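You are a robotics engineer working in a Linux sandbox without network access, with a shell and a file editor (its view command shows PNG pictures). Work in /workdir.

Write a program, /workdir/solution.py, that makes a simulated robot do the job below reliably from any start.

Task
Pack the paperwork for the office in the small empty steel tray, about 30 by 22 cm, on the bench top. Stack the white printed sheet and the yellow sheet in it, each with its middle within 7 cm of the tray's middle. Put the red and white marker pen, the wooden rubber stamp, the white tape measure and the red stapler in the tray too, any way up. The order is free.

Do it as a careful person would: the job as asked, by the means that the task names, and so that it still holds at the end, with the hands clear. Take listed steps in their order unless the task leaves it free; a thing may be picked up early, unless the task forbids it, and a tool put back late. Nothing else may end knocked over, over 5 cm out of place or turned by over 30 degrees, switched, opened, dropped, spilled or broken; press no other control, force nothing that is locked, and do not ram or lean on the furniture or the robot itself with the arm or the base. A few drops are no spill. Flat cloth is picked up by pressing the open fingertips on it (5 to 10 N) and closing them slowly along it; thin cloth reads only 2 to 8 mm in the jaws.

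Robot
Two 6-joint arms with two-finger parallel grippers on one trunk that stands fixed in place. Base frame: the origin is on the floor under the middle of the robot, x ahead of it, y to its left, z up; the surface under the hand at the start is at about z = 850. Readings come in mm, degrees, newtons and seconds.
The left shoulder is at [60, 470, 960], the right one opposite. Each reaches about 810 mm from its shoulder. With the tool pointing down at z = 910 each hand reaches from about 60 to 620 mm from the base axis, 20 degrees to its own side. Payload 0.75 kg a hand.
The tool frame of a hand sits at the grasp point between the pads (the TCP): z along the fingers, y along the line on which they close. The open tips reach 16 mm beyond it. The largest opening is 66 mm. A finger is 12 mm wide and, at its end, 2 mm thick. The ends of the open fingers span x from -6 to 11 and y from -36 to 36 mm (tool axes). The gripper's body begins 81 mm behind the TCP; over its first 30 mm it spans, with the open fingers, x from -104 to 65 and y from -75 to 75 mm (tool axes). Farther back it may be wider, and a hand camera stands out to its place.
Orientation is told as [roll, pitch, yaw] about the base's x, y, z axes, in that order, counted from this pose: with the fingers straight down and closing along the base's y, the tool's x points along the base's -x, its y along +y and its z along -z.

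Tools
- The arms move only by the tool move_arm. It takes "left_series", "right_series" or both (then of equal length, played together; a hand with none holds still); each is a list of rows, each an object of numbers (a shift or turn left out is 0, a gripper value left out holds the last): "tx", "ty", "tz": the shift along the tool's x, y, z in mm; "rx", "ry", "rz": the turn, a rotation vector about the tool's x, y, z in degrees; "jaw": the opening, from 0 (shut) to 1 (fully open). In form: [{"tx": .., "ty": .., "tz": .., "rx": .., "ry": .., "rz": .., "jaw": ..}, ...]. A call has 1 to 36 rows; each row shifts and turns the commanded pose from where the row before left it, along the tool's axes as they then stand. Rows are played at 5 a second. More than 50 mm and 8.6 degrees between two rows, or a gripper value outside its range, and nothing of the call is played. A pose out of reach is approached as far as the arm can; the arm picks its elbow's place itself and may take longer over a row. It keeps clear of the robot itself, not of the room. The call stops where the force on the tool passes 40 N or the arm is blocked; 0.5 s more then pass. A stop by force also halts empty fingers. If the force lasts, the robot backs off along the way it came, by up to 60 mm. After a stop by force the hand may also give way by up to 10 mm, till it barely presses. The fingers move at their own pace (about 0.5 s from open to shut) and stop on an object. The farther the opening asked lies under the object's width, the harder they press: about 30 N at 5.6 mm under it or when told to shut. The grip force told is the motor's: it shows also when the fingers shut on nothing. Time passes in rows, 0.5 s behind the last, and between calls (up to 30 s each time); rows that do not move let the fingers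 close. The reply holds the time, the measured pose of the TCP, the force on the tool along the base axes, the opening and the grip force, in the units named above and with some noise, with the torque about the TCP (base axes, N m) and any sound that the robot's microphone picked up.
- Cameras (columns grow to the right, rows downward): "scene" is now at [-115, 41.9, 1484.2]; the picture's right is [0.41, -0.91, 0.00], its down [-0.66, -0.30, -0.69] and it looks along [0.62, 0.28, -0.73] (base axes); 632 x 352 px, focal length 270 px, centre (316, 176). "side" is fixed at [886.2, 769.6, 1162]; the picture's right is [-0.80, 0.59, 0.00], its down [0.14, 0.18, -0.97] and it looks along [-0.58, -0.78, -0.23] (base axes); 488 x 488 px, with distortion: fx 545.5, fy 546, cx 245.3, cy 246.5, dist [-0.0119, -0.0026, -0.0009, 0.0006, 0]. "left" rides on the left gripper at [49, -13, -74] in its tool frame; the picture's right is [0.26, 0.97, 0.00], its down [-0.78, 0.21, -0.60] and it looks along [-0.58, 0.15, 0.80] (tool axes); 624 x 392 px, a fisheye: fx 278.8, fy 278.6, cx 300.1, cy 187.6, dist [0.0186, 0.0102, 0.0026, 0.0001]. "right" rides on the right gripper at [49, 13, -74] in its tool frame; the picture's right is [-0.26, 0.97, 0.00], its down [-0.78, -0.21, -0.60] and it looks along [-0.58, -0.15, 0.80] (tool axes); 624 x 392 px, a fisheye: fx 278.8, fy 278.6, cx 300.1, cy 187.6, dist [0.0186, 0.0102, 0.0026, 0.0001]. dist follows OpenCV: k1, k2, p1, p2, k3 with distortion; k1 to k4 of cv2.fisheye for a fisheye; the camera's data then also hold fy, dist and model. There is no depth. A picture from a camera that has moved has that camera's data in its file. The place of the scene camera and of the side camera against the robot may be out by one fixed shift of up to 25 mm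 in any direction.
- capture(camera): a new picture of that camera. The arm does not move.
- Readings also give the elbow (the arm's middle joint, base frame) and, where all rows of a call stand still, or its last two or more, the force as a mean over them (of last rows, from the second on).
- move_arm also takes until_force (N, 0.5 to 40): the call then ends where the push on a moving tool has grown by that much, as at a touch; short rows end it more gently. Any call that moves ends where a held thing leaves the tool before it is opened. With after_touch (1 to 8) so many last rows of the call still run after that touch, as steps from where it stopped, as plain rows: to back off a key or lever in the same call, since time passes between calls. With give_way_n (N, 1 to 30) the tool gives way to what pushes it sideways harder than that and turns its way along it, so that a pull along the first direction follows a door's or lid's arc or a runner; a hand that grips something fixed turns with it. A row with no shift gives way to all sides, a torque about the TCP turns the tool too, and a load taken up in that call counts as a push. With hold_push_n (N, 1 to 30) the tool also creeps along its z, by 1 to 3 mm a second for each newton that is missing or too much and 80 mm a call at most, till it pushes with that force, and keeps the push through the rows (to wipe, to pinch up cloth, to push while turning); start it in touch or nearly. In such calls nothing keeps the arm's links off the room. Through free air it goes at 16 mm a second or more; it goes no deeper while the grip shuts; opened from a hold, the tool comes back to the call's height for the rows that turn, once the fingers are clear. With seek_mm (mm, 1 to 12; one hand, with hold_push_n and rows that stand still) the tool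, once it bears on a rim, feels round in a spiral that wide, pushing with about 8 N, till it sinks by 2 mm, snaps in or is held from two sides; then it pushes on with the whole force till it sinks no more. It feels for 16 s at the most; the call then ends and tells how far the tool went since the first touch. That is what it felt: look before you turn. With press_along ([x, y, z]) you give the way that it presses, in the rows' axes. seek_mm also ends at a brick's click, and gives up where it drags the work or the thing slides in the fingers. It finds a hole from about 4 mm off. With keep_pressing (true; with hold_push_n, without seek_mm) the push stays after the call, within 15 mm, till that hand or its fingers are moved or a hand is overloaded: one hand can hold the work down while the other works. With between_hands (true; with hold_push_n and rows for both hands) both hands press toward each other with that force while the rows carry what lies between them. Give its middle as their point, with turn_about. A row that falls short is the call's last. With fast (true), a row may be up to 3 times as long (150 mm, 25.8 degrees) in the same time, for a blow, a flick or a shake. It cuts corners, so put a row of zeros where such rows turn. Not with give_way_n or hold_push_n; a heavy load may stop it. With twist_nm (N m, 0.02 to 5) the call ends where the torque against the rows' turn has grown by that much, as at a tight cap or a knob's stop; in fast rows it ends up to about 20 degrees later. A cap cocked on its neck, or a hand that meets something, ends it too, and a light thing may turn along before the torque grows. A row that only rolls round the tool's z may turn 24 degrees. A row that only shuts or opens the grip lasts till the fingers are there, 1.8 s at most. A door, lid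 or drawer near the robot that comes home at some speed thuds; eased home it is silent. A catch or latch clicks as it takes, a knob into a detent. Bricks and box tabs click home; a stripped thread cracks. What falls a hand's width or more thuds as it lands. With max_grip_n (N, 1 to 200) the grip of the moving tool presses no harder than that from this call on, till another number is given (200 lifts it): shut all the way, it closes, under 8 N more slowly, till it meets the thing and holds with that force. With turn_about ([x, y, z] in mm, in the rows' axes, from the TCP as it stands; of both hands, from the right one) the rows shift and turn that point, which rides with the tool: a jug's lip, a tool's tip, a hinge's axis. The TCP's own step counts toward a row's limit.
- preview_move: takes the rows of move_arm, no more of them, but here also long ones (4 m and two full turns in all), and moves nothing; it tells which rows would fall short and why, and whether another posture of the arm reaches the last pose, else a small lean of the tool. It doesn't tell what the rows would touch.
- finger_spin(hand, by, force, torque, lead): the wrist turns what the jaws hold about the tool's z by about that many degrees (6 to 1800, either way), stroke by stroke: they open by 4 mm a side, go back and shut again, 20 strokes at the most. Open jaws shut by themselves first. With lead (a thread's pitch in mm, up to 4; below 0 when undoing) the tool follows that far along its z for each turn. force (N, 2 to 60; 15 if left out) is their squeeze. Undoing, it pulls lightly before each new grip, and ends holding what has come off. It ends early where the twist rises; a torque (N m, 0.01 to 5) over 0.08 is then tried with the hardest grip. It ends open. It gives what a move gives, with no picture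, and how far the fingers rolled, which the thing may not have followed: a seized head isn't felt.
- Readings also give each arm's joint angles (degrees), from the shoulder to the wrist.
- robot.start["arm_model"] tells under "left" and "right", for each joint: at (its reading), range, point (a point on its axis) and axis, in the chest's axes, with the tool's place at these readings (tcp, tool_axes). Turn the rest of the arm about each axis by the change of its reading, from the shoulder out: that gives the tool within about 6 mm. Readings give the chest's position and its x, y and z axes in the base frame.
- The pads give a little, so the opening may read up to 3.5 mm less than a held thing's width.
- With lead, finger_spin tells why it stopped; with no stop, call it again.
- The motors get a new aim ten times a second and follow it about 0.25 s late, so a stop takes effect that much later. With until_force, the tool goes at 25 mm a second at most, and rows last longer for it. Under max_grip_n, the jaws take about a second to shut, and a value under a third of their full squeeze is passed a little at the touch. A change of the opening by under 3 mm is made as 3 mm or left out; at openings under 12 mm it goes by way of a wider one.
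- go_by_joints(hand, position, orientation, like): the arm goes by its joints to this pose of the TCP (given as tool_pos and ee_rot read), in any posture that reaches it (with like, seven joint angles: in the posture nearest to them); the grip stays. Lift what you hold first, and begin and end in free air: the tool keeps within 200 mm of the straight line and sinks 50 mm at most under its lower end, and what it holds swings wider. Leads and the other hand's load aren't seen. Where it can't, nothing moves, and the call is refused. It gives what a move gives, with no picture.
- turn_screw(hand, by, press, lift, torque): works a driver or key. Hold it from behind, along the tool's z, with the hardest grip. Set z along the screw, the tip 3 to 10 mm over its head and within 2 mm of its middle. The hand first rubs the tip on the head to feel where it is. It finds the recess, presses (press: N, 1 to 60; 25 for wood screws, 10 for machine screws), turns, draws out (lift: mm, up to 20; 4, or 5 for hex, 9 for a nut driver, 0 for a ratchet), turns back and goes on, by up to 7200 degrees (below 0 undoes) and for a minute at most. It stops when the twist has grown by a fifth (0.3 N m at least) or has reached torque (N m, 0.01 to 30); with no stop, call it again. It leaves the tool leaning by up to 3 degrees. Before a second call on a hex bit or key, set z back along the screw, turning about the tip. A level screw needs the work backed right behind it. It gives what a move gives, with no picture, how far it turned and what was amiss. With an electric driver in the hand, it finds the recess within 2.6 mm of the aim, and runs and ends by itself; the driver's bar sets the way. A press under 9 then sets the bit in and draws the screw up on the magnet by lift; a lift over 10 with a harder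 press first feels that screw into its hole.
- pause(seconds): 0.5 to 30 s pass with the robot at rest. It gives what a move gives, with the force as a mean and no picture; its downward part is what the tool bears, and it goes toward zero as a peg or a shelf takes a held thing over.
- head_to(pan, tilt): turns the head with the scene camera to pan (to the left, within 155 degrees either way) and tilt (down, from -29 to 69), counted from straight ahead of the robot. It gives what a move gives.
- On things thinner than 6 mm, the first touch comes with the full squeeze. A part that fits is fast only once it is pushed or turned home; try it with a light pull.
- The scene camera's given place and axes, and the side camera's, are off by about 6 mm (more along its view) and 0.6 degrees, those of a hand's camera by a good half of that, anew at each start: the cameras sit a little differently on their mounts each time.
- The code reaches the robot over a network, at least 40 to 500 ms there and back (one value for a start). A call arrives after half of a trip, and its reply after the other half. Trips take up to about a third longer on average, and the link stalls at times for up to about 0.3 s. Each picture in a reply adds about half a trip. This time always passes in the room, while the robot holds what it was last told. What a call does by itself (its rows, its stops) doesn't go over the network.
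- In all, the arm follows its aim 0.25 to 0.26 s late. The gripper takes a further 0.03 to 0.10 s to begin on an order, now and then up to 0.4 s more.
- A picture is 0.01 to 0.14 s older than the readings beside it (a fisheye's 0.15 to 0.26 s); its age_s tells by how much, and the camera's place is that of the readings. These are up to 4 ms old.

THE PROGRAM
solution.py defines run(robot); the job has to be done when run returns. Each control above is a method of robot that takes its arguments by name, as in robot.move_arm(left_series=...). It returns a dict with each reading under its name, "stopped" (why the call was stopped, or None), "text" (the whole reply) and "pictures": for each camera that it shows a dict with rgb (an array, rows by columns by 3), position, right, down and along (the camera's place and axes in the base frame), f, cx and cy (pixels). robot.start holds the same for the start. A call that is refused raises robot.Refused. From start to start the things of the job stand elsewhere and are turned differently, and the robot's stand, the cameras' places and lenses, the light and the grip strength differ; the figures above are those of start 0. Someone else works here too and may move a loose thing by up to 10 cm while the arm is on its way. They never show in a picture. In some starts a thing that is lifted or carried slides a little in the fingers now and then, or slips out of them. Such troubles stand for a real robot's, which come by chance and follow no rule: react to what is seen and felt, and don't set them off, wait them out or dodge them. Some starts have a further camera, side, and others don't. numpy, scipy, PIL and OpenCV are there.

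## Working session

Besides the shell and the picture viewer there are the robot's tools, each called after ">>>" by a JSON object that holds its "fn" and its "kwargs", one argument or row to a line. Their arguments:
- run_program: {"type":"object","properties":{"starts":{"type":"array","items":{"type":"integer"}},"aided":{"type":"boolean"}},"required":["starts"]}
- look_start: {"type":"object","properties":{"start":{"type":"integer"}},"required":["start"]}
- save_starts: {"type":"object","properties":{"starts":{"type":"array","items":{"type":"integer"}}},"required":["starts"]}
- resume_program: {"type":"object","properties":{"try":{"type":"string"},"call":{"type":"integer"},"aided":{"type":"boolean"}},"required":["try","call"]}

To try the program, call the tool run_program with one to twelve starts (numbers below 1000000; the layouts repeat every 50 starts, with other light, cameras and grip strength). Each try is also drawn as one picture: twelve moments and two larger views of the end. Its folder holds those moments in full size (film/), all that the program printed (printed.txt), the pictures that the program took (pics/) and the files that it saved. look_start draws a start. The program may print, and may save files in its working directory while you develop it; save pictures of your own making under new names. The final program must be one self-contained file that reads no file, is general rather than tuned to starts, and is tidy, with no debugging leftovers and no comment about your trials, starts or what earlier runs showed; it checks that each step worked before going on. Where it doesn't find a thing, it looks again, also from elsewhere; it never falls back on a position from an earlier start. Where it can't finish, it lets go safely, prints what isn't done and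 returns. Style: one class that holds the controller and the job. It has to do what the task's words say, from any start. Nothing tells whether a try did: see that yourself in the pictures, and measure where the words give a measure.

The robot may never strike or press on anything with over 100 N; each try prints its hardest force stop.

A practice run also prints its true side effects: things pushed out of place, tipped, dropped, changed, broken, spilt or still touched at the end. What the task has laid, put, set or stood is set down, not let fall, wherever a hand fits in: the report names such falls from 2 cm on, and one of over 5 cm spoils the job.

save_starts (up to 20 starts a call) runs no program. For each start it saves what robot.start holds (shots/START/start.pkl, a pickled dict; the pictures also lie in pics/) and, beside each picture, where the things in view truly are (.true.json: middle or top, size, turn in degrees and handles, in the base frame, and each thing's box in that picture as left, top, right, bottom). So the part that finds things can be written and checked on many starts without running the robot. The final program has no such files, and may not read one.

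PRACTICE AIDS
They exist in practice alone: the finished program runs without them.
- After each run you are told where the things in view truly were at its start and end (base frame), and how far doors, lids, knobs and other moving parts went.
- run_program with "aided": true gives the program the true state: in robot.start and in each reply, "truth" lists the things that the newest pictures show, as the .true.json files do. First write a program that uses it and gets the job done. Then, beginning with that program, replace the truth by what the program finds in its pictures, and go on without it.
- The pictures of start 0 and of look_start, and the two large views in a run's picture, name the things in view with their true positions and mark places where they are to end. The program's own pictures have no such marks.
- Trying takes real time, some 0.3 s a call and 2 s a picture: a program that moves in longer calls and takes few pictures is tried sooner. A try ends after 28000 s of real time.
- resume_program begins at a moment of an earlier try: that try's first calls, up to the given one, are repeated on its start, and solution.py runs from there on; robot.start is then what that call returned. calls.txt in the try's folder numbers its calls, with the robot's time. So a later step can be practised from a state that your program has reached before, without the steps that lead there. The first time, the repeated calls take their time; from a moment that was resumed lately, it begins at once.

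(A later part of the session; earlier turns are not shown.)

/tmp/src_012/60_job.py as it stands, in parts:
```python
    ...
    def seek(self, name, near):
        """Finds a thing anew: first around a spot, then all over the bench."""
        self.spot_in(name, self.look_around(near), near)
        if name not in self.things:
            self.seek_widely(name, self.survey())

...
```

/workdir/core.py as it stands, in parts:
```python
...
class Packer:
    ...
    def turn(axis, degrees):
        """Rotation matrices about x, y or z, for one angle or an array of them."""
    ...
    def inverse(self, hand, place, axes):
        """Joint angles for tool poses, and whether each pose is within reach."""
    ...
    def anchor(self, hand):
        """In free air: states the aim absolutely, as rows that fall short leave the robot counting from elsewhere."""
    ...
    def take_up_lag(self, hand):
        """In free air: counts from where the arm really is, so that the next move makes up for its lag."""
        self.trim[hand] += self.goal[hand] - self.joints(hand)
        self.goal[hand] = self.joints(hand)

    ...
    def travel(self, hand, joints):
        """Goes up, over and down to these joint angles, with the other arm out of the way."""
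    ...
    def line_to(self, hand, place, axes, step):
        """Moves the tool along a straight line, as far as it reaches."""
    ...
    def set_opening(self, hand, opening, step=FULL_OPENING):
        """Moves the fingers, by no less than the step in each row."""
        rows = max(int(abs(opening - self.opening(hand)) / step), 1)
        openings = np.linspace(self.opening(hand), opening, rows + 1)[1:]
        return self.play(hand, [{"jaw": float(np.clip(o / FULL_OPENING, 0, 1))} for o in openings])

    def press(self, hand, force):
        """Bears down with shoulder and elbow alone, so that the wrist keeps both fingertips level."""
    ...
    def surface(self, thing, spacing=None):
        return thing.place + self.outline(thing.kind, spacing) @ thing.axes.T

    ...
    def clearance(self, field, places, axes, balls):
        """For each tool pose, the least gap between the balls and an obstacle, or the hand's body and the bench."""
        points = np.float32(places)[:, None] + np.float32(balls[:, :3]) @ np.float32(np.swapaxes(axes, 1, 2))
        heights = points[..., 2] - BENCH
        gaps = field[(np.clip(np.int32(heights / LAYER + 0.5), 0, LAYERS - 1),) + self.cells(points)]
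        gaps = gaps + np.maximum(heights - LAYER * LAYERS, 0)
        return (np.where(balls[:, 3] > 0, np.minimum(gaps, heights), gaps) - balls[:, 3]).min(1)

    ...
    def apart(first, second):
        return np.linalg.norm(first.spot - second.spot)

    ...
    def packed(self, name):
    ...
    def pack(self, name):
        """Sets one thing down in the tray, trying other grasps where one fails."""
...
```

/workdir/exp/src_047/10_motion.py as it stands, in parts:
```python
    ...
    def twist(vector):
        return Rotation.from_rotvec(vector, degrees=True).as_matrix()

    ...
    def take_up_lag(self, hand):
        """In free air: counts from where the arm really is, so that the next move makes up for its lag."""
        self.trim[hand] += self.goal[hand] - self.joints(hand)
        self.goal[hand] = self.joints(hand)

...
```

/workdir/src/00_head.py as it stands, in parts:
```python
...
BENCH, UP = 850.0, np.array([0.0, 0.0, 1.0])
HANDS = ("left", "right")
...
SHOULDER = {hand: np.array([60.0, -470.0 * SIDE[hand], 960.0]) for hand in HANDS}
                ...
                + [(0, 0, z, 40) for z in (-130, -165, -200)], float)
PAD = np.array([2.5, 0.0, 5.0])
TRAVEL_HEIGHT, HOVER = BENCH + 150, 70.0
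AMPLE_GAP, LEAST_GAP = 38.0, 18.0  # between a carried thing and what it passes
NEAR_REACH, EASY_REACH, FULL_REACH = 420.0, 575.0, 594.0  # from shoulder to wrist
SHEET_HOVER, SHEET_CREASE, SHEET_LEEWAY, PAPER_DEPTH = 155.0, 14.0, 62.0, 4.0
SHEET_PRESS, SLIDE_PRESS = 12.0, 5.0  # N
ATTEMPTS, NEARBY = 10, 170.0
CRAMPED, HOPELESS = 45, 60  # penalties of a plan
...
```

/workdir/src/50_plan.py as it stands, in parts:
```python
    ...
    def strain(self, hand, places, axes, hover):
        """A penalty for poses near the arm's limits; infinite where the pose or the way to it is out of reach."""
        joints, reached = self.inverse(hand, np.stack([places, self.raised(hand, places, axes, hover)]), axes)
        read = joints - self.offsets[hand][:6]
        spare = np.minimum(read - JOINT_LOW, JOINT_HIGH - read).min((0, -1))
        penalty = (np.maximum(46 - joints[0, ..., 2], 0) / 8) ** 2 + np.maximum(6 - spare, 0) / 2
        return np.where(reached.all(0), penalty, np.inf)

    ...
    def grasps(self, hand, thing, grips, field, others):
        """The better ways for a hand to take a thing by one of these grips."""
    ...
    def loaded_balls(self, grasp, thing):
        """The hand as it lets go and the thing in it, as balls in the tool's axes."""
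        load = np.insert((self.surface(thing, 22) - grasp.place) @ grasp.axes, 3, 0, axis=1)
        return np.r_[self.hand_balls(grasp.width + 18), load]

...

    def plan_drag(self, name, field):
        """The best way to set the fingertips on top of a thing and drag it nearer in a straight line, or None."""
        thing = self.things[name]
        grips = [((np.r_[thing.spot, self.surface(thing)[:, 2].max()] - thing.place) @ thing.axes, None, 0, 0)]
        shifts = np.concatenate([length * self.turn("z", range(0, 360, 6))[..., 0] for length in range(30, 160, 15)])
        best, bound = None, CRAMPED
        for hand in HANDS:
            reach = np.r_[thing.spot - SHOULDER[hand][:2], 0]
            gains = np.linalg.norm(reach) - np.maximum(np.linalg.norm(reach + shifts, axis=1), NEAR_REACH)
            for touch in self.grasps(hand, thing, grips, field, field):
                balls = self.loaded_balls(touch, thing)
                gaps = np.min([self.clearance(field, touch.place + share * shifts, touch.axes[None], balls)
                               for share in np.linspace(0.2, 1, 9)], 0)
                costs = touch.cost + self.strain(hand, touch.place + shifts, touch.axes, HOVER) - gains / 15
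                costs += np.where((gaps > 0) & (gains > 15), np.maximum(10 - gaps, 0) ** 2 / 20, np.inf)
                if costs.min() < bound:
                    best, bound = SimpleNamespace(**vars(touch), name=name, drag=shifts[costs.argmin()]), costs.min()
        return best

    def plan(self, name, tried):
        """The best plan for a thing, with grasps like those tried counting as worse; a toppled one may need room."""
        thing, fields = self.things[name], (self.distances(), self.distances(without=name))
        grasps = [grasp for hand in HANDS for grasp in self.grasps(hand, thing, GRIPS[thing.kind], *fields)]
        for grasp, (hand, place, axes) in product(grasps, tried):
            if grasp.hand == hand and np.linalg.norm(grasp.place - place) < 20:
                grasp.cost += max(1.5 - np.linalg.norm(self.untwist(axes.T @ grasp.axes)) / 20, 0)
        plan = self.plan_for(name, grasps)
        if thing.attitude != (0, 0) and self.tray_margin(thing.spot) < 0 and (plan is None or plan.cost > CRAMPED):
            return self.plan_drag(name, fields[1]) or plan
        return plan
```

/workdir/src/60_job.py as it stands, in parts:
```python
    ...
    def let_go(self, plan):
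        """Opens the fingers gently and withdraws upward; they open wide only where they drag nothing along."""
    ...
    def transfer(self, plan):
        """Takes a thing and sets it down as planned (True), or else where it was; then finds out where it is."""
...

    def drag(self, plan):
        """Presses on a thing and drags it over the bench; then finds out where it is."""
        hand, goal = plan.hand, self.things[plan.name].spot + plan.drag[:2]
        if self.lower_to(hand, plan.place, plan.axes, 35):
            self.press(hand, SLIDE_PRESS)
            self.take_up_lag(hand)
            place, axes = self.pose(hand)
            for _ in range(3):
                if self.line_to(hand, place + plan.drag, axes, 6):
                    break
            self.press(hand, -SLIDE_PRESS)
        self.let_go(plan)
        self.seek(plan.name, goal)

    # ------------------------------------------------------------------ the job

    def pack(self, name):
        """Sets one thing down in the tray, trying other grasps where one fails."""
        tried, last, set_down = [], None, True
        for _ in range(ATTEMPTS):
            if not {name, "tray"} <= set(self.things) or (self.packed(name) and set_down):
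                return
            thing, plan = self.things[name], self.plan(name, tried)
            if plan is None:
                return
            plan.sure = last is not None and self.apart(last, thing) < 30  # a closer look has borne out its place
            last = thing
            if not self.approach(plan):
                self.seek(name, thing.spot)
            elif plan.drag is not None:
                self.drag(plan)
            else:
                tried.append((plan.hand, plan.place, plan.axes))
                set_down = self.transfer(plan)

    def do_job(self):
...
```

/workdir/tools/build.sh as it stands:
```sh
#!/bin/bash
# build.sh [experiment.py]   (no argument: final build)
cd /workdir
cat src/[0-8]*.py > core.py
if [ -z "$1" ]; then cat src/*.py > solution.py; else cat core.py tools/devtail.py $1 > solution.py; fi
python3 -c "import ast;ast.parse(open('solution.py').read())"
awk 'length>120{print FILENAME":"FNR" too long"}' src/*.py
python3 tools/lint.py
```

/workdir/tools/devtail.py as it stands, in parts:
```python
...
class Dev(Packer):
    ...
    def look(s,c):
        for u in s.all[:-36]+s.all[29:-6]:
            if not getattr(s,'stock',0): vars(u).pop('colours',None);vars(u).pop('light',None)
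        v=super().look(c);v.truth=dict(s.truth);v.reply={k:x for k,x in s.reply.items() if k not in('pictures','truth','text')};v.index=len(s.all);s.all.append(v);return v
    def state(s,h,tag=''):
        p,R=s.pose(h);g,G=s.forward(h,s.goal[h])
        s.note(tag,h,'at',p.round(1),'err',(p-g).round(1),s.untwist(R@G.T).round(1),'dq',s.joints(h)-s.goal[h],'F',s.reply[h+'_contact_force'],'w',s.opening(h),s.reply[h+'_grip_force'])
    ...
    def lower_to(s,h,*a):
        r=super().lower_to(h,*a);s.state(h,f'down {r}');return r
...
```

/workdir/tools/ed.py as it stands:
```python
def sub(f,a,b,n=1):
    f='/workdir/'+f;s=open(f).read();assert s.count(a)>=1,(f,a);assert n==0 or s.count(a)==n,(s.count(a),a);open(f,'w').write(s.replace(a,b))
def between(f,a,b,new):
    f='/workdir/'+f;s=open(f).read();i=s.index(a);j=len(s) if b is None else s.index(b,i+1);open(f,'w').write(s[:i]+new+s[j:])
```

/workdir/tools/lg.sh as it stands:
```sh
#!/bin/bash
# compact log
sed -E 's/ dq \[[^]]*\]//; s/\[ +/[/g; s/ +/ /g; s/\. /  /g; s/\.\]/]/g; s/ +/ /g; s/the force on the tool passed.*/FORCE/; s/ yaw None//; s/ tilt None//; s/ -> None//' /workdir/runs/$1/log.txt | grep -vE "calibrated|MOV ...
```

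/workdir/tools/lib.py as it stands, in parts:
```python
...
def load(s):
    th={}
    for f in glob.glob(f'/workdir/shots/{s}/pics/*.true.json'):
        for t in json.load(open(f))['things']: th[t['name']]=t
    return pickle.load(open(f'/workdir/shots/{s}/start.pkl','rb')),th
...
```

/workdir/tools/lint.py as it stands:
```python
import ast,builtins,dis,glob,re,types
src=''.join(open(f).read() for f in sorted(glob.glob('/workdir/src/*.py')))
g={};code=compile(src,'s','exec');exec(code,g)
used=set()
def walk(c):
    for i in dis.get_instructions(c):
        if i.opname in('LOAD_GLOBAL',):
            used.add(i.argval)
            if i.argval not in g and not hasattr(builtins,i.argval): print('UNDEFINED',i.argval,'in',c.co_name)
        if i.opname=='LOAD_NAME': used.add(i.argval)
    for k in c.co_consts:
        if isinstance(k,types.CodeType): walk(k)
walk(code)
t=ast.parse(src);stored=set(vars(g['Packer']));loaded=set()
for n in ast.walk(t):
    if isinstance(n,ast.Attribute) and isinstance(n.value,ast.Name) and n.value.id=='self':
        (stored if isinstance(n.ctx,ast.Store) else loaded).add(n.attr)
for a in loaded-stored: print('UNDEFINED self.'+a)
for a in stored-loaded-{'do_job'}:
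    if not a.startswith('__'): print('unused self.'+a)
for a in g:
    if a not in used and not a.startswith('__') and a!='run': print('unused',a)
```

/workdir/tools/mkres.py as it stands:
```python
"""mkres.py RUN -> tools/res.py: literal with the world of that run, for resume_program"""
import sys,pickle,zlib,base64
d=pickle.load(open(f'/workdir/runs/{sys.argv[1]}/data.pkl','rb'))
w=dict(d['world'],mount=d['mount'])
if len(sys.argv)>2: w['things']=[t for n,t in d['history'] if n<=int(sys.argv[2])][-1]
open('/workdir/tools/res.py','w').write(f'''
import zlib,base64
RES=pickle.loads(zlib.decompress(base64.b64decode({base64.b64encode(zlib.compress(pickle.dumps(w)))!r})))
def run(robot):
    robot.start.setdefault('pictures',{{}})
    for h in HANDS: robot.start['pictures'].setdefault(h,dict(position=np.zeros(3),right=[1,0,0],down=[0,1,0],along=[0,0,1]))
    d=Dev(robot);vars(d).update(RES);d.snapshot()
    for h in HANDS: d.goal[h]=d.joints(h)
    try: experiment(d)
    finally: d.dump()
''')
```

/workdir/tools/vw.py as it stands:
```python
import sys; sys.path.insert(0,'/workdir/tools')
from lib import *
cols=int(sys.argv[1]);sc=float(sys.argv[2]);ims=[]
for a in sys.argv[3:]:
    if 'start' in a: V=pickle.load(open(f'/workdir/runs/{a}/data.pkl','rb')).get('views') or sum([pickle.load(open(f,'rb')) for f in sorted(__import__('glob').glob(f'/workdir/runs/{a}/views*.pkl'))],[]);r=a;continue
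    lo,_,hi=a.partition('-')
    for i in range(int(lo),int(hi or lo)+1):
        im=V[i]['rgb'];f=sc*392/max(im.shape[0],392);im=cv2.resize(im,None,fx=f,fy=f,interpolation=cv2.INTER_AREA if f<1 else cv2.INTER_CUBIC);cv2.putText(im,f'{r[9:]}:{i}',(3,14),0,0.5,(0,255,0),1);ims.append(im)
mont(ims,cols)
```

```bash
cd /workdir && sed -i 's/q\.shift/q.drag/g' tools/dry6.py; (timeout 570 python3 tools/dry6.py runs/040_start10[024] runs/041_start112 runs/043_start11[458]  > /tmp/a.txt & timeout 570 python3 tools/dry6.py runs/045_start12[12] runs/046_start128 runs/047_start13[46] runs/047_start180 runs/045_start119; wait; cat /tmp/a.txt); sed -n 126,136p runs/038_start80/calls.txt | cut -c1-120
cat > exp/x9.py <<'E'
def experiment(d):
    d.look('scene')
    d.pack('tape measure')
    print(d.packed('tape measure'))
E
python3 tools/mkres.py 038_start80 133; tools/build.sh "tools/res.py exp/x9.py"
```

```text
21 tray [445 192] [649 175] -l-30 c1 g2> [649 325] -l15 c0 g2> [512 386] OK l35
21 tray [445 192] [653 185] -l-30 c1 g3> [644 275] -l-15 c0 g6> [644 335] -l10 c0 g7> [501 381] OK l33
22 tray [427 136] [733 273] STUCK
22 tray [427 136] [725 236] STUCK
28 tray [392 102] [595  66] -l-30 c2 g2> [606 171] -l15 c0 g2> [564 299] -l0 c0 g26> [467 370] OK l35
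28 tray [392 102] [605  77] -l-30 c1 g6> [590 227] -l5 c0 g3> [502 348] OK l44
34 tray [391 152] [720 216] -l-40 c2 g3> [705 242] -l-35 c1 g6> [671 212] STUCK
34 tray [391 152] [700 214] -l-35 c2 g-2> [595 203] -l10 c0 g4> [579 352] -l0 c0 g16> [476 412] OK l35
36 tray [392 202] [714 295] STUCK
36 tray [392 202] [732 300] -l-40 c2 g4> [723 344] STUCK
30 tray [441 147] [762 195] -l-55 c6 g4> [734 207] STUCK
30 tray [441 147] [775 192] -l55 c15 g1> [769 221] -l-55 c6 g7> [744 204] STUCK
19 tray [392 196] [606 244] -l10 c0 g2> [575 390] -l0 c0 g14> [475 423] OK l35
19 tray [392 196] [596 219] -l10 c0 g6> [596 324] -l0 c0 g10> [474 412] OK l35
[14, 7]
 0 tray [393 196] [600 231] -l10 c0 g8> [600 276] -l5 c0 g2> [569 423] -l0 c0 g12> [478 475] OK l38
 0 tray [393 196] [614 264] -l10 c0 g4> [539 394] OK l35
 2 tray [394 194] [615 245] -l10 c0 g3> [568 388] OK l36
 2 tray [394 194] [614 227] -l15 c0 g8> [583 374] -l0 c0 g29> [473 423] OK l32
 4 tray [386 100] [592 162] -l-15 c0 g4> [577 311] -l0 c0 g12> [467 390] OK l35
 4 tray [386 100] [592 167] -l15 c0 g3> [576 316] -l0 c0 g12> [466 365] OK l35
12 tray [437 200] [644 267] -l-15 c0 g3> [630 402] -l5 c0 g22> [481 417] OK l35
12 tray [437 200] [649 249] -l-20 c0 g8> [617 396] -l0 c0 g32> [475 442] OK l32
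14 tray [389 200] [706 266] STUCK
14 tray [389 200] [718 279] -l35 c1 g2> [692 264] STUCK
15 tray [386 101] [694 185] -l-40 c2 g-2> [580 148] -l-15 c0 g6> [580 298] -l0 c0 g14> [463 365] OK l32
18 tray [390 152] [627 196] -l-20 c0 g2> [600 208] -l10 c0 g2> [568 355] -l0 c0 g18> [472 397] OK l38
18 tray [390 152] [623 190] -l20 c0 g3> [598 208] -l10 c0 g4> [583 357] -l0 c0 g8> [473 406] OK l35
[13, 11]
126 300.5 s move_arm
127 301.8 s move_arm
128 305.7 s move_arm
129 306.2 s capture
130 311.3 s move_arm
131 311.8 s capture
132 316.9 s move_arm
133 317.3 s capture
134 335.1 s move_arm
135 339.2 s move_arm
136 340.4 s go_by_joints
```

>>> {"fn": "resume_program", "kwargs": {
  "try": "038_start80",
  "call": 133,
  "aided": true
}}

```text
start 80: the program ran to its end; ended at 822 s after 181 calls; force stops 3, the hardest at 40 N; side effects: tape measure was dropped, not set down; tape measure was let fall 7 cm into its place; picture: runs/050_start80/film.png
truly, at the start (base frame, mm): cube test sheet middle [410.0, -90.0, 850.0], its own corners [[493.0, 8.0, 850.0], [345.0, 21.0, 850.0], [327.0, -188.0, 850.0], [475.0, -201.0, 850.0]], 100% lying open; sample tray middle [440.0, 150.0, 872.0], turned 0.0 degrees; delivery note middle [410.0, 390.0, 850.0], its own corners [[471.0, 503.0, 850.0], [324.0, 485.0, 850.0], [349.0, 277.0, 850.0], [496.0, 295.0, 850.0]], 100% lying open; marker pen middle [616.0, -259.0, 859.0], turned -95.0 degrees; rubber stamp middle [336.0, -343.0, 889.0], turned -113.0 degrees; stapler middle [659.0, -45.0, 866.0], turned 168.0 degrees; tape measure middle [753.0, 235.0, 883.0], turned -139.0 degrees; rebound hammer plunger middle [700.0, 267.0, 875.0], slid to -0.0 (shut 0.0, open 60.0); mould oil pot middle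 [730.0, 130.0, 872.0], turned -90.0 degrees; stapler arm middle [658.0, -45.0, 891.0], turned to -0.0 degrees (shut 0.0, open 9.0); rebound hammer middle [700.0, 420.0, 877.0], turned -90.0 degrees
truly, at the end (base frame, mm): cube test sheet middle [447.0, 135.0, 856.0], its own corners [[550.0, 66.0, 854.0], [543.0, 214.0, 854.0], [343.0, 204.0, 854.0], [352.0, 56.0, 854.0]], 97% lying open; sample tray middle [440.0, 150.0, 872.0], turned 0.0 degrees; delivery note middle [439.0, 149.0, 861.0], its own corners [[534.0, 78.0, 854.0], [528.0, 226.0, 854.0], [344.0, 219.0, 855.0], [350.0, 72.0, 855.0]], 90% lying open; marker pen middle [616.0, -259.0, 859.0], turned -95.0 degrees; rubber stamp middle [336.0, -343.0, 889.0], turned -113.0 degrees; stapler middle [659.0, -45.0, 866.0], turned 168.0 degrees; tape measure middle [756.0, 191.0, 866.0], turned -122.0 degrees; rebound hammer plunger middle [699.0, 267.0, 875.0], slid to -0.0 (shut 0.0, open 60.0); mould oil pot middle [725.0, 106.0, 872.0], turned -96.0 degrees; probe thermometer middle [340.0, -670.0, 860.0], turned -90.0 degrees; stapler arm middle [658.0, -45.0, 891.0], turned to -0.0 degrees (shut 0.0, open 9.0); rebound hammer middle [700.0, 420.0, 877.0], turned -90.0 degrees; ultrasonic pulse tester sliding probe middle [870.0, 244.0, 914.0], slid to 0.0 (shut 0.0, open 46.0); cover meter middle [450.0, -731.0, 893.0], turned -90.0 degrees; mould of fresh concrete middle [640.0, -550.0, 906.0], turned -90.0 degrees; mould of fresh concrete middle [640.0, -720.0, 906.0], turned -90.0 degrees
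truly, parts that move: rebound hammer plunger slides from 0 (shut) to 60 (open) mm: -0 at the start, -0 to -0 on the way, -0 at the end; stapler arm turns from 0 (shut) to 9 (open) degrees: -0 at the start, -0 to -0 on the way, -0 at the end; bench scale tare button slides from 0 (shut) to 2 (open) mm: -0 at the start, -0 to -0 on the way, -0 at the end; ultrasonic pulse tester sliding probe slides from 0 (shut) to 46 (open) mm: 0 at the start, 0 to 0 on the way, 0 at the end; ultrasonic pulse tester power switch turns from 0 (shut) to 60 (open) degrees: 0 at the start, 0 to 0 on the way, 0 at the end; ultrasonic pulse tester pulse button slides from 0 (shut) to 4 (open) mm: -0 at the start, -0 to -0 on the way, -0 at the end; cube height gauge jaw slides from 0 (shut) to 80 (open) mm: 0.3 at the start, 0.3 to 0.3 on the way, 0.3 at the end; tag printer lid turns from 0 (shut) to 85 (open) degrees: -0 at the start, -0 to -0 on the way, -0 at the end
False
```

```bash
cd /workdir && tools/lg.sh 050_start80 190; python3 tools/vw.py 2 1 050_start80 1-4
```

```text
[1 317s v0] DRAG tape measure left [-55 0 0] 4.42 [-55 -24 0] 2s
[5 329s v1] confirm tape measure True [756 187] yaw 65 att 90 score 0.43 | truth d [1 -5] z 866.0 yaw -122.0 tilt 90 shift [0 0] [0 -6]
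[7 333s v1] down True left at [755.6 185.6 898.6] err [2.2 -1.8 7.2] [-0.4 -0.8 0.2] F [-9.2, 3.6, 3.8] w 30.0 0.0
[19 361s v4] spot tape measure True [757 187] yaw 59 att 90 score 0.67 | truth d [1 -4] z 866.0 yaw -122.0 tilt 90
[19 361s v4] DRAG tape measure left [-55 0 0] 4.6 [-43 -14 0] 2s
[23 379s v5] confirm tape measure True [757 186] yaw 52 att 90 score 0.44 | truth d [1 -6] z 866.0 yaw -122.0 tilt 90 shift [0 -1.5] [0 0]
[25 384s v5] down True left at [756.5 186.9 897.8] err [2 0.4 6.4] [-0.3 -0.6 -0.1] F [4.9, -1.3, 7.8] w 29.8 0.1
[37 412s v8] spot tape measure True [757 186] yaw 59 att 90 score 0.67 | truth d [1 -5] z 866.0 yaw -122.0 tilt 90
[37 412s v8] DRAG tape measure left [-55 0 0] 4.69 [-43 -14 0] 2s
[41 428s v9] confirm tape measure True [757 184] yaw 52 att 90 score 0.40 | truth d [1 -6] z 866.0 yaw -122.0 tilt 90 shift [0 -1.5] [0 2]
[43 432s v9] down True left at [756.1 185.2 898.1] err [1.5 -0.3 6.7] [-0.6 -0.8 0.1] F [14.1, -4.7, 7.6] w 29.8 0.0
[55 460s v12] spot tape measure True [756 186] yaw 60 att 90 score 0.68 | truth d [0 -5] z 866.0 yaw -122.0 tilt 90
[55 460s v12] DRAG tape measure left [-55 0 0] 4.5 [-43 -14 0] 3s
[59 480s v13] confirm tape measure True [756 183] yaw 58 att 90 score 0.44 | truth d [0 -8] z 866.0 yaw -122.0 tilt 90 shift [0 -3] [2 2]
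[61 485s v13] down True left at [755.3 184.4 898 ] err [1.8 0.6 6.6] [-0.4 -1 0.2] F [11.1, -5.3, 7.5] w 29.8 0.1
[73 513s v16] spot tape measure True [756 186] yaw 60 att 90 score 0.67 | truth d [0 -5] z 866.0 yaw -122.0 tilt 90
[73 513s v16] DRAG tape measure left [-55 0 0] 4.5 [-43 -14 0] 3s
[77 533s v17] confirm tape measure True [756 183] yaw 62 att 90 score 0.44 | truth d [0 -8] z 866.0 yaw -122.0 tilt 90 shift [0 -3] [0 -4]
[79 537s v17] down True left at [753.8 182.2 897.6] err [0.4 -1.4 6.2] [-0.2 -0.7 -0.3] F [8.5, -4.4, 6.8] w 29.8 0.0
[91 564s v20] spot tape measure True [756 186] yaw 60 att 90 score 0.67 | truth d [0 -5] z 866.0 yaw -122.0 tilt 90
[91 564s v20] DRAG tape measure left [-55 0 0] 4.5 [-43 -14 0] 3s
[95 584s v21] confirm tape measure True [758 183] yaw 53 att 90 score 0.38 | truth d [2 -8] z 866.0 yaw -122.0 tilt 90 shift [1.5 -3 ] [0 -4]
[97 588s v21] down True left at [755.6 183.4 897.8] err [0.6 -0.6 6.4] [-0.3 -0.6 0.1] F [-8.3, 2.0, 6.5] w 29.8 0.1
[109 615s v24] spot tape measure True [756 187] yaw 62 att 90 score 0.67 | truth d [0 -4] z 866.0 yaw -122.0 tilt 90
[109 615s v24] DRAG tape measure left [-55 0 0] 4.42 [-43 -14 0] 3s
[113 635s v25] confirm tape measure True [756 187] yaw 55 att 90 score 0.43 | truth d [0 -4] z 866.0 yaw -122.0 tilt 90 shift [0 0] [0 0]
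[115 640s v25] down True left at [754.6 188 897.6] err [1.1 0 6.2] [-0.1 -0.2 -0 ] F [-22.3, 7.7, 6.6] w 29.8 0.2
[127 668s v28] spot tape measure True [757 186] yaw 60 att 90 score 0.67 | truth d [1 -5] z 866.0 yaw -122.0 tilt 90
[127 668s v28] DRAG tape measure left [-55 0 0] 4.69 [-43 -14 0] 2s
[131 686s v29] confirm tape measure True [757 184] yaw 53 att 90 score 0.44 | truth d [1 -6] z 866.0 yaw -122.0 tilt 90 shift [0 -1.5] [0 0]
[133 690s v29] down True left at [755.1 184.8 897.8] err [0.6 -0.7 6.4] [-0.4 -0.6 -0.2] F [3.5, -1.4, 6.1] w 29.8 0.0
[145 718s v32] spot tape measure True [756 187] yaw 60 att 90 score 0.66 | truth d [0 -4] z 866.0 yaw -122.0 tilt 90
[145 718s v32] DRAG tape measure left [-55 0 0] 4.42 [-43 -14 0] 3s
[149 738s v33] confirm tape measure True [756 187] yaw 55 att 90 score 0.42 | truth d [0 -4] z 866.0 yaw -122.0 tilt 90 shift [0 0] [2 2]
[151 743s v33] down True left at [754.3 188.1 898.1] err [0.8 0.2 6.7] [-0.2 -0.4 0.1] F [4.8, -2.1, 7.1] w 29.8 0.1
[163 770s v36] spot tape measure True [757 185] yaw 56 att 90 score 0.67 | truth d [1 -6] z 866.0 yaw -122.0 tilt 90
[163 770s v36] DRAG tape measure left [-55 0 0] 4.78 [-43 -14 0] 3s
[167 789s v37] confirm tape measure True [757 184] yaw 49 att 90 score 0.45 | truth d [1 -8] z 866.0 yaw -122.0 tilt 90 shift [0 -1.5] [0 -2]
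[169 794s v37] down True left at [756.3 185.8 897.9] err [1.8 1.3 6.4] [-0.3 -0.8 -0.2] F [7.5, -2.2, 8.1] w 29.8 0.0
[181 821s v40] spot tape measure True [757 186] yaw 60 att 90 score 0.67 | truth d [1 -5] z 866.0 yaw -122.0 tilt 90
```

View /workdir/view/m.png

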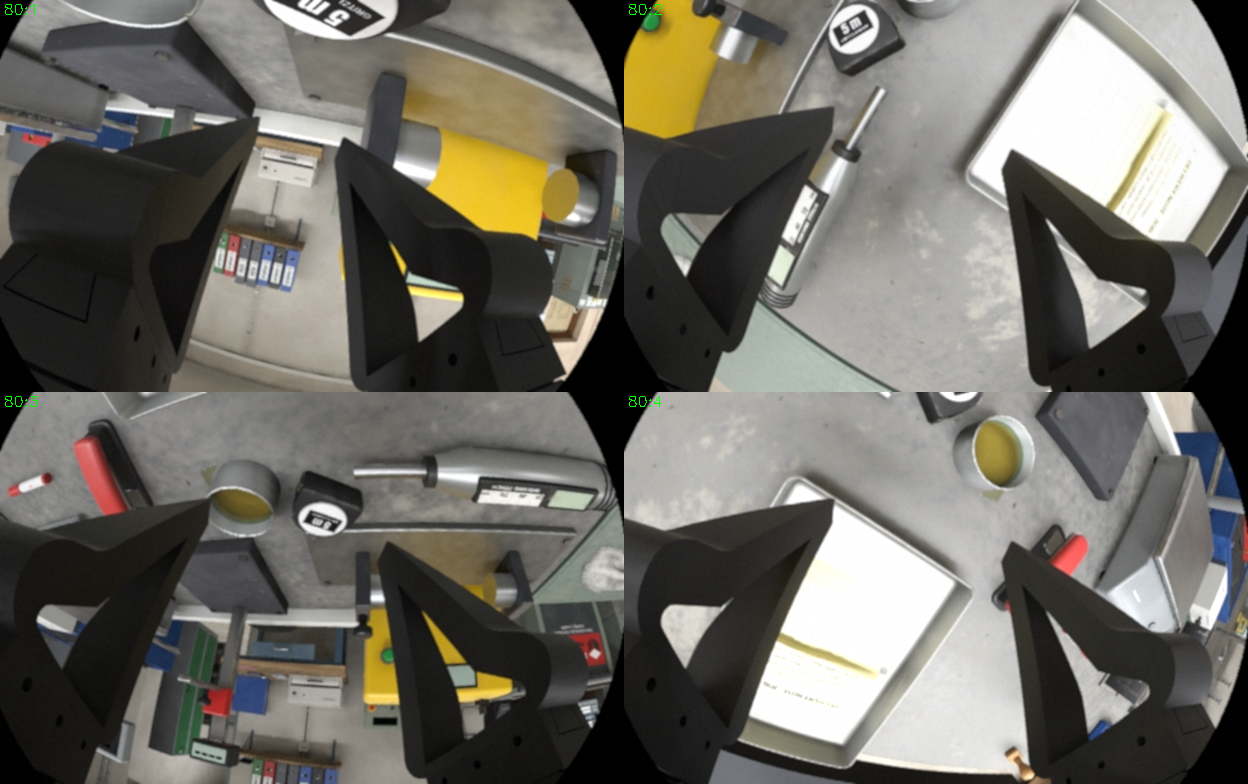

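```bash
cd /workdir && python3 - <<'E'
import pickle,numpy as np
np.set_printoptions(precision=1,suppress=True,linewidth=200)
d=pickle.load(open('runs/050_start80/data.pkl','rb'))
for m in d['moves'][2:11]:
    n,h,rows,cmd,q0,q1,F,ok,busy,aim,pose,text=m
    print(n,rows,'aim',aim[0],'at',pose[0],'F',F,ok)
E
tools/lg.sh 040_start100 130 | awk '/PLAN tape/{f=1} f{print; n++} n>14{exit}'
```

```text
6 5 aim [755.1 209.3 910.8] at [753.  211.3 898.9] F [-28.4, 14.9, 0.2] True
7 4 aim [762.6 204.9 906.6] at [760.6 206.6 895.6] F [-9.2, 3.6, 3.8] True
8 3 aim [756.7 209.5 879.7] at [760.2 207.  894.9] F [21.0, -11.5, 11.8] True
9 13 aim [703.9 184.8 901.3] at [704.2 187.4 889.8] F [7.6, -3.7, 3.3] True
10 3 aim [710.1 183.9 923.9] at [706.9 186.9 897.1] F [-9.7, 7.2, -3.1] True
11 3 aim [710.1 183.9 923.9] at [707.9 187.1 898.6] F [2.5, -1.7, -2.1] True
12 7 aim [706.7 186.5 982.6] at [705.3 188.2 938.4] F [1.8, 0.1, -9.0] True
13 1 aim [706.7 186.5 982.6] at [704.9 187.7 940.4] F [0.1, -0.6, -6.8] True
14 20 aim [ 608.1  246.2 1085.1] at [ 613.3  244.9 1054.8] F [23.7, -8.5, 3.4] True
18:020: tumbling by dragging the top edge fails (tape just slides). Next: slide jaws on from the round end
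19:021: slide-on from the round end with 20 deg lean (tips leading) HOLDS the flat tape (65.2). Implemented as slide_on()
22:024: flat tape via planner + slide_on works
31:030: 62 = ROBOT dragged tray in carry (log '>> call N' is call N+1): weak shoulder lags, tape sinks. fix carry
[102 239s v34] PLAN tape measure left [15 0 0] 1.81 True [463 237] 361 3s
[106 252s v35] confirm tape measure True [594 238] yaw 269 att 0 score 0.67 | truth d [3 -5] z 883.0 yaw -91.0 tilt 1 shift [0 0] 
[108 257s v35] down True left at [593.3 241.5 890.9] err [-1.1 -0.2 -6.3] [0.3 0.3 0 ] F [1.1, 0.3, 5.1] w 65.9 0.0
[111 261s v36] held True left at [593.2 240.8 889.1] err [-1.2 -0.9 -8.1] [0.1 0.4 -0.2] F [-1.3, 0.1, 3.4] w 31.5 28.3
 !! call 112 move_arm {'stopped': 'stopped in row 9 (left hand): the held thing left the tool; the commanded pose is now the measu
[112 265s v36] lifted False left at [569.2 249.9 976.5] err [0 0 0] [0 0 0] F [-2.2, 1.4, 0.0] w 0.0 22.4
[112 265s v36] delivered False left at [569.2 249.9 976.5] err [0 0 0] [0 0 0] F [-2.2, 1.4, 0.0] w 0.0 22.4
[123 289s v39] spot tape measure True [577 248] yaw 270 att 0 score 0.64 | truth d [3 -4] z 883.0 yaw -91.0 tilt 1
[123 289s v39] PLAN tape measure left [35 16 0] 8.68 True [463 223] 374 3s
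[127 309s v40] confirm tape measure True [577 248] yaw 267 att 0 score 0.44 | truth d [3 -4] z 883.0 yaw -91.0 tilt 1 shift [0 0] 
[129 313s v40] down True left at [577.1 253.2 900.1] err [-1.1 0.4 -6.4] [0.2 0.7 0 ] F [32.0, -4.8, 0.5] w 65.9 0.2
[131 316s v40] held True left at [577.5 252.6 902.9] err [-0.7 -0.3 -3.6] [-0.2 0.2 -0.2] F [4.7, 0.9, -0.5] w 32.1 29.5
[132 319s v40] lifted True left at [553.4 262.2 981 ] err [0 0 0] [0 0 0] F [7.8, -2.6, -10.1] w 32.1 28.5
[136 327s v41] down True left at [462.4 228.2 909.4] err [-0.7 -0.1 -0.1] [-0.1 -0.2 -0 ] F [3.0, -0.2, 3.1] w 32.1 29.2
 >> call 137 MOVED delivery note [402.0, 200.0, 868.0] -> [411.0, 202.0, 871.0]
```

```bash
cd /workdir && cat > exp/x9.py <<'E'
def experiment(d):
    h='left';n='tape measure'
    def true():
        d.look(h);t=d.truth[n];return np.array(t['centre']),t['yaw'],t['tilt']
    p,ax=d.pose(h)
    d.line_to(h,p+(-4,0,22),ax,8);d.line_to(h,p+(8,0,14),d.turn('y',-32)@ax,8)
    d.set_opening(h,66);p,ax=d.pose(h);d.line_to(h,p-ax[:,2]*90,ax,12)
    print('toppled',true())
    c=true()[0]
    if true()[2]<80: return
    for k,(pitch,roll,opening,force) in enumerate(((0,0,30,5),(0,90,30,5),(25,0,30,5),(25,180,30,5),(0,0,0,5),(0,0,30,14))):
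        way=np.array([0,40.*(1 if c[1]<250 else -1),0])
        ax=d.turn('z',-23)@d.turn('y',180-pitch)@d.turn('z',roll*0.93)
        place=c+(0,0,17)-ax@PAD
        d.travel(h,d.inverse(h,place+(0,0,60),ax)[0]);d.anchor(h);d.set_opening(h,opening)
        d.lower_to(h,place,ax,35);d.press(h,force);d.take_up_lag(h);d.state(h,'pressed')
        p,a=d.pose(h);d.line_to(h,p+way,a,6);d.state(h,'dragged');d.press(h,-force)
        p,a=d.pose(h);d.line_to(h,p+(0,0,70),a,14)
        c2=true();print(pitch,roll,opening,force,way,'moved',c2[0]-c,c2[1:]);c=c2[0]
E
python3 tools/mkres.py 040_start100 111; tools/build.sh "tools/res.py exp/x9.py"
```

```text
(no output)
```

>>> {"fn": "resume_program", "kwargs": {
  "try": "040_start100",
  "call": 111,
  "aided": true
}}

```text
start 100: the program ran to its end; ended at 386 s after 67 calls; force stops 0; side effects: none; picture: runs/051_start100/film.png
truly, at the start (base frame, mm): cube test sheet middle [360.0, -40.0, 850.0], its own corners [[443.0, 58.0, 850.0], [295.0, 71.0, 850.0], [277.0, -138.0, 850.0], [425.0, -151.0, 850.0]], 100% lying open; sample tray middle [390.0, 200.0, 872.0], turned 0.0 degrees; delivery note middle [360.0, 440.0, 850.0], its own corners [[421.0, 553.0, 850.0], [274.0, 535.0, 850.0], [299.0, 327.0, 850.0], [446.0, 345.0, 850.0]], 100% lying open; marker pen middle [537.0, -186.0, 859.0], turned -43.0 degrees; rubber stamp middle [254.0, -65.0, 889.0], turned -82.0 degrees; stapler middle [551.0, -12.0, 866.0], turned 137.0 degrees; tape measure middle [591.0, 243.0, 883.0], turned -91.0 degrees; stapler arm middle [550.0, -11.0, 891.0], turned to -0.0 degrees (shut 0.0, open 9.0); rebound hammer plunger middle [650.0, 318.0, 875.0], slid to -0.0 (shut 0.0, open 60.0); mould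 oil pot middle [680.0, 180.0, 872.0], turned -90.0 degrees; rebound hammer middle [650.0, 470.0, 877.0], turned -90.0 degrees
truly, at the end (base frame, mm): cube test sheet middle [401.0, 203.0, 859.0], its own corners [[316.0, 283.0, 880.0], [300.0, 139.0, 854.0], [488.0, 121.0, 854.0], [501.0, 269.0, 855.0]], 91% lying open; sample tray middle [375.0, 199.0, 872.0], turned 2.0 degrees; delivery note middle [394.0, 200.0, 868.0], its own corners [[495.0, 140.0, 854.0], [473.0, 286.0, 854.0], [290.0, 259.0, 874.0], [314.0, 114.0, 854.0]], 90% lying open; marker pen middle [537.0, -186.0, 859.0], turned -43.0 degrees; rubber stamp middle [254.0, -65.0, 889.0], turned -82.0 degrees; stapler middle [551.0, -12.0, 866.0], turned 137.0 degrees; tape measure middle [573.0, 269.0, 866.0], turned -94.0 degrees; rebound hammer plunger middle [650.0, 318.0, 875.0], slid to -0.0 (shut 0.0, open 60.0); mould oil pot middle [680.0, 180.0, 872.0], turned -90.0 degrees; rebound hammer middle [650.0, 470.0, 877.0], turned -90.0 degrees; probe thermometer middle [290.0, -620.0, 860.0], turned -90.0 degrees; ultrasonic pulse tester sliding probe middle [820.0, 295.0, 914.0], slid to 0.0 (shut 0.0, open 46.0); cover meter middle [400.0, -681.0, 893.0], turned -90.0 degrees; stapler arm middle [550.0, -11.0, 891.0], turned to -0.0 degrees (shut 0.0, open 9.0); mould of fresh concrete middle [590.0, -500.0, 906.0], turned -90.0 degrees; mould of fresh concrete middle [590.0, -670.0, 906.0], turned -90.0 degrees
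truly, parts that move: stapler arm turns from 0 (shut) to 9 (open) degrees: -0 at the start, -0 to -0 on the way, -0 at the end; rebound hammer plunger slides from 0 (shut) to 60 (open) mm: -0 at the start, -0 to -0 on the way, -0 at the end; ultrasonic pulse tester sliding probe slides from 0 (shut) to 46 (open) mm: 0 at the start, 0 to 0 on the way, 0 at the end; ultrasonic pulse tester power switch turns from 0 (shut) to 60 (open) degrees: 0 at the start, 0 to 0 on the way, 0 at the end; ultrasonic pulse tester pulse button slides from 0 (shut) to 4 (open) mm: -0 at the start, -0 to -0 on the way, -0 at the end; cube height gauge jaw slides from 0 (shut) to 80 (open) mm: 0.3 at the start, 0.3 to 0.3 on the way, 0.3 at the end; tag printer print button slides from 0 (shut) to 4 (open) mm: -0 at the start, -0 to -0 on the way, -0 at the end; tag printer lid turns from 0 (shut) to 85 (open) degrees: -0 at the start, -0 to -0 on the way, -0 at the end
toppled (array([570., 244., 866.]), -93.0, 90)
0 0 30 5 [ 0. 40.  0.] moved [ 0. 34.  0.] (-93.0, 90)
0 90 30 5 [  0. -40.   0.] moved [  4. -34.   0.] (-93.0, 90)
25 0 30 5 [ 0. 40.  0.] moved [-1. 30.  0.] (-93.0, 90)
25 180 30 5 [  0. -40.   0.] moved [0. 0. 0.] (-93.0, 90)
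0 0 0 5 [  0. -40.   0.] moved [  3. -36.   0.] (-93.0, 90)
0 0 30 14 [ 0. 40.  0.] moved [-3. 31.  0.] (-94.0, 90)
```

```bash
cd /workdir && python3 - <<'E'
import sys; sys.path.insert(0,'tools')
from ed import *
P='src/50_plan.py'; J='src/60_job.py'; H='src/00_head.py'
between(P,'    def plan_drag(self','    def plan(self, name, tried):','''    def plan_drag(self, name, field):
        """The best way to set the fingertips on top of a thing and drag it nearer in a straight line, or None."""
        thing = self.things[name]
        grips = [((np.r_[thing.spot, self.surface(thing)[:, 2].max()] - thing.place) @ thing.axes, None, 0, 0)]
        touches = [touch for hand in HANDS for touch in self.grasps(hand, thing, grips, field, field)
                   if touch.lean[0] in PADDED_LEANS]
        shifts = np.concatenate([length * self.turn("z", range(0, 360, 6))[..., 0] for length in range(30, 160, 15)])
        best, bound = None, CRAMPED
        for touch in touches:
            reach, balls = np.r_[thing.spot - SHOULDER[touch.hand][:2], 0], self.loaded_balls(touch, thing)
            gains = np.linalg.norm(reach) - np.maximum(np.linalg.norm(reach + shifts, axis=1), NEAR_REACH)
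            gaps = np.min([self.clearance(field, touch.place + share * shifts, touch.axes[None], balls)
                           for share in np.linspace(0.2, 1, 9)], 0)
            costs = touch.cost + self.strain(touch.hand, touch.place + shifts, touch.axes, HOVER) - gains / 15
            costs += np.where((gaps > 0) & (gains > 15), np.maximum(10 - gaps, 0) ** 2 / 20, np.inf)
            if costs.min() < bound:
                best, bound = SimpleNamespace(**vars(touch), name=name, drag=shifts[costs.argmin()]), costs.min()
        return best

''')
sub(H,'PAD = np.array([2.5, 0.0, 5.0])\n','PAD = np.array([2.5, 0.0, 5.0])\nPADDED_LEANS = range(-35, 1)  # at which the pads, not the smooth edges of the fingers, touch a top first\n')
between(J,'    def drag(self, plan):','    # ------------------------------------------------------------------ the job','''    def drag(self, plan):
        """Presses on a thing and drags it over the bench; returns whether it is then seen to have come along."""
        hand, thing = plan.hand, self.things[plan.name]
        if self.lower_to(hand, plan.place, plan.axes, 35):
            self.press(hand, DRAG_PRESS)
            self.take_up_lag(hand)
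            place, axes = self.pose(hand)
            for _ in range(3):
                if self.line_to(hand, place + plan.drag, axes, 6):
                    break
            self.press(hand, -DRAG_PRESS)
        self.let_go(plan)
        self.seek(plan.name, thing.spot + plan.drag[:2])
        return self.apart(self.things.get(plan.name, thing), thing) > 10

''')
sub(H,'SLIDE_PRESS','DRAG_PRESS')
sub(J,'''            elif plan.drag is not None:
                self.drag(plan)
            else:
                tried.append((plan.hand, plan.place, plan.axes))
                set_down = self.transfer(plan)
''','''            elif plan.drag is None:
                tried.append((plan.hand, plan.place, plan.axes))
                set_down = self.transfer(plan)
            elif not self.drag(plan):
                return
''')
sub('src/10_motion.py','"""In free air: counts from where the arm really is, so that the next move makes up for its lag."""','"""Counts from where the arm really is, so that the next move makes up for its lag or keeps its push."""')
E
cat > exp/x9.py <<'E'
def experiment(d):
    h='left';n='tape measure'
    def true():
        d.look(h);t=d.truth[n];return np.array(t['centre']),t['yaw'],t['tilt']
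    p,ax=d.pose(h);way=ax[:,1]*(1,1,0);way/=np.linalg.norm(way)*np.sign(way[0])
    tip=d.twist(np.cross(UP,way)*-32)
    d.line_to(h,p+(0,0,22),ax,8);d.line_to(h,p+(0,0,14)+way*20,tip@ax,8)
    d.set_opening(h,66);p,ax=d.pose(h);d.line_to(h,p-ax[:,2]*90,ax,12)
    print('toppled',true())
    d.seek(n,p[:2]);d.pack(n);print(d.packed(n))
E
tools/build.sh "tools/res.py exp/x9.py"; head -5 runs/051_start100/calls.txt
```

```text
1 2.5 s move_arm
2 3.6 s move_arm
3 7.5 s move_arm
4 8.6 s move_arm
5 9.9 s head_to
```

>>> {"fn": "resume_program", "kwargs": {
  "try": "040_start100",
  "call": 111,
  "aided": true
}}

```text
start 100: the program ran to its end; ended at 331 s after 31 calls; force stops 0; side effects: none; picture: runs/052_start100/film.png
truly, at the start (base frame, mm): cube test sheet middle [360.0, -40.0, 850.0], its own corners [[443.0, 58.0, 850.0], [295.0, 71.0, 850.0], [277.0, -138.0, 850.0], [425.0, -151.0, 850.0]], 100% lying open; sample tray middle [390.0, 200.0, 872.0], turned 0.0 degrees; delivery note middle [360.0, 440.0, 850.0], its own corners [[421.0, 553.0, 850.0], [274.0, 535.0, 850.0], [299.0, 327.0, 850.0], [446.0, 345.0, 850.0]], 100% lying open; marker pen middle [537.0, -186.0, 859.0], turned -43.0 degrees; rubber stamp middle [254.0, -65.0, 889.0], turned -82.0 degrees; stapler middle [551.0, -12.0, 866.0], turned 137.0 degrees; tape measure middle [591.0, 243.0, 883.0], turned -91.0 degrees; stapler arm middle [550.0, -11.0, 891.0], turned to -0.0 degrees (shut 0.0, open 9.0); rebound hammer plunger middle [650.0, 318.0, 875.0], slid to -0.0 (shut 0.0, open 60.0); mould oil pot middle [680.0, 180.0, 872.0], turned -90.0 degrees; rebound hammer middle [650.0, 470.0, 877.0], turned -90.0 degrees
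truly, at the end (base frame, mm): cube test sheet middle [407.0, 204.0, 863.0], its own corners [[334.0, 281.0, 911.0], [302.0, 144.0, 866.0], [493.0, 121.0, 854.0], [509.0, 268.0, 854.0]], 89% lying open; sample tray middle [385.0, 201.0, 872.0], turned 1.0 degrees; delivery note middle [404.0, 202.0, 873.0], its own corners [[502.0, 142.0, 855.0], [479.0, 288.0, 854.0], [313.0, 265.0, 914.0], [320.0, 119.0, 890.0]], 86% lying open; marker pen middle [537.0, -186.0, 859.0], turned -43.0 degrees; rubber stamp middle [254.0, -65.0, 889.0], turned -82.0 degrees; stapler middle [551.0, -12.0, 866.0], turned 137.0 degrees; tape measure middle [461.0, 211.0, 870.0], turned -106.0 degrees; rebound hammer plunger middle [650.0, 318.0, 875.0], slid to -0.0 (shut 0.0, open 60.0); probe thermometer middle [290.0, -620.0, 860.0], turned -90.0 degrees; mould oil pot middle [680.0, 180.0, 872.0], turned -90.0 degrees; stapler arm middle [550.0, -11.0, 891.0], turned to -0.0 degrees (shut 0.0, open 9.0); cover meter middle [400.0, -681.0, 893.0], turned -90.0 degrees; mould of fresh concrete middle [590.0, -500.0, 906.0], turned -90.0 degrees; rebound hammer middle [650.0, 470.0, 877.0], turned -90.0 degrees; mould of fresh concrete middle [590.0, -670.0, 906.0], turned -90.0 degrees; ultrasonic pulse tester sliding probe middle [820.0, 295.0, 914.0], slid to 0.0 (shut 0.0, open 46.0)
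truly, parts that move: stapler arm turns from 0 (shut) to 9 (open) degrees: -0 at the start, -0 to -0 on the way, -0 at the end; rebound hammer plunger slides from 0 (shut) to 60 (open) mm: -0 at the start, -0 to -0 on the way, -0 at the end; ultrasonic pulse tester sliding probe slides from 0 (shut) to 46 (open) mm: 0 at the start, 0 to 0 on the way, 0 at the end; ultrasonic pulse tester pulse button slides from 0 (shut) to 4 (open) mm: -0 at the start, -0 to -0 on the way, -0 at the end
toppled (array([600., 241., 866.]), -94.0, 90)
True
```

```bash
cd /workdir && tools/lg.sh 052_start100 190; for r in 040_start102 043_start118 046_start128 041_start112 045_start121; do echo $r; tools/lg.sh $r 130 | awk '/PLAN tape/{f=1} f&&/held/{print; exit}'; done
```

```text
 >> call 2 MOVED tape measure [588.0, 242.0, 883.0] -> [618.0, 238.0, 887.0] yaw -94.0 -> -93.0 tilt 32
 >> call 3 MOVED tape measure [618.0, 238.0, 887.0] -> [608.0, 239.0, 884.0] yaw -93.0 -> -93.0 tilt 49
 >> call 4 MOVED tape measure [608.0, 239.0, 884.0] -> [600.0, 241.0, 866.0] yaw -93.0 -> -94.0 tilt 90
[11 285s v3] spot tape measure True [601 236] yaw 266 att 90 score 0.68 | truth d [1 -5] z 866.0 yaw -94.0 tilt 90
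[11 285s v3] PLAN tape measure left [-20 0 0] 44.08 True [463 209] 348 2s
[15 303s v4] confirm tape measure True [601 238] yaw 266 att 90 score 0.57 | truth d [1 -4] z 866.0 yaw -94.0 tilt 90 shift [0 1.5] [0 0]
[17 307s v4] down True left at [563 239.5 882.6] err [1.7 -0.9 8.6] [-0.8 -0.8 0.4] F [3.4, -1.7, 8.2] w 65.5 0.2
 >> call 18 MOVED tape measure [600.0, 241.0, 866.0] -> [615.0, 239.0, 866.0] yaw -94.0 -> -94.0 tilt 90
[21 312s v5] held True left at [602.3 235.9 882.9] err [1.1 -1.6 8.8] [-0.1 -0.7 -0.2] F [-7.8, 2.0, 3.0] w 65.2 29.3
[22 316s v5] lifted True left at [583.2 237 958.1] err [0 0 0] [0 0 0] F [2.1, -1.2, -11.0] w 65.2 28.8
[24 318s v6] check tray False [384 199] yaw 359 att 0 score 0.26 | truth d [-1 -2] z 872.0 yaw 1.0 tilt 0 shift [-9 3] [-12 2]
[27 325s v7] down True left at [447.8 213.2 886.9] err [1.8 -0.9 5.8] [-0.5 -0.9 -0.2] F [-3.2, 3.1, 6.7] w 65.2 29.3
[31 330s v8] confirm tape measure True [465 209] yaw 252 att 90 score 0.64 | truth d [4 -2] z 870.0 yaw -106.0 tilt 90 shift [1.5 0 ] [2 0]
040_start102
[109 246s v36] held True left at [599.7 207.9 890.2] err [-1.4 -0.1 -6.7] [0.2 0.7 -0.3] F [13.6, -4.2, 7.9] w 31.7 30.1
043_start118
[114 256s v36] held True left at [585.8 218.7 898.5] err [-3 1.6 -10 ] [0.6 1 -0.2] F [8.7, -4.4, -0.2] w 31.7 25.8
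046_start128
[117 220s v36] held True left at [592.3 75.9 910.6] err [1.2 -2.9 1.2] [-0.8 -0.4 0 ] F [-23.2, 10.9, -0.5] w 31.7 32.0
041_start112
[114 227s v37] held True left at [636.3 242 907.4] err [0.4 0.1 -2.1] [-0.2 0.2 0.2] F [-26.6, 7.3, -0.4] w 33.1 32.4
045_start121
[113 263s v36] held True left at [641.7 185.8 915.1] err [3.5 -1.7 5.8] [-0.7 -1.1 0.1] F [6.3, -1.7, 5.9] w 35.7 27.6
```

```bash
cd /workdir && python3 tools/mkres.py 046_start128 117; tools/build.sh "tools/res.py exp/x9.py"
```

```text
(no output)
```

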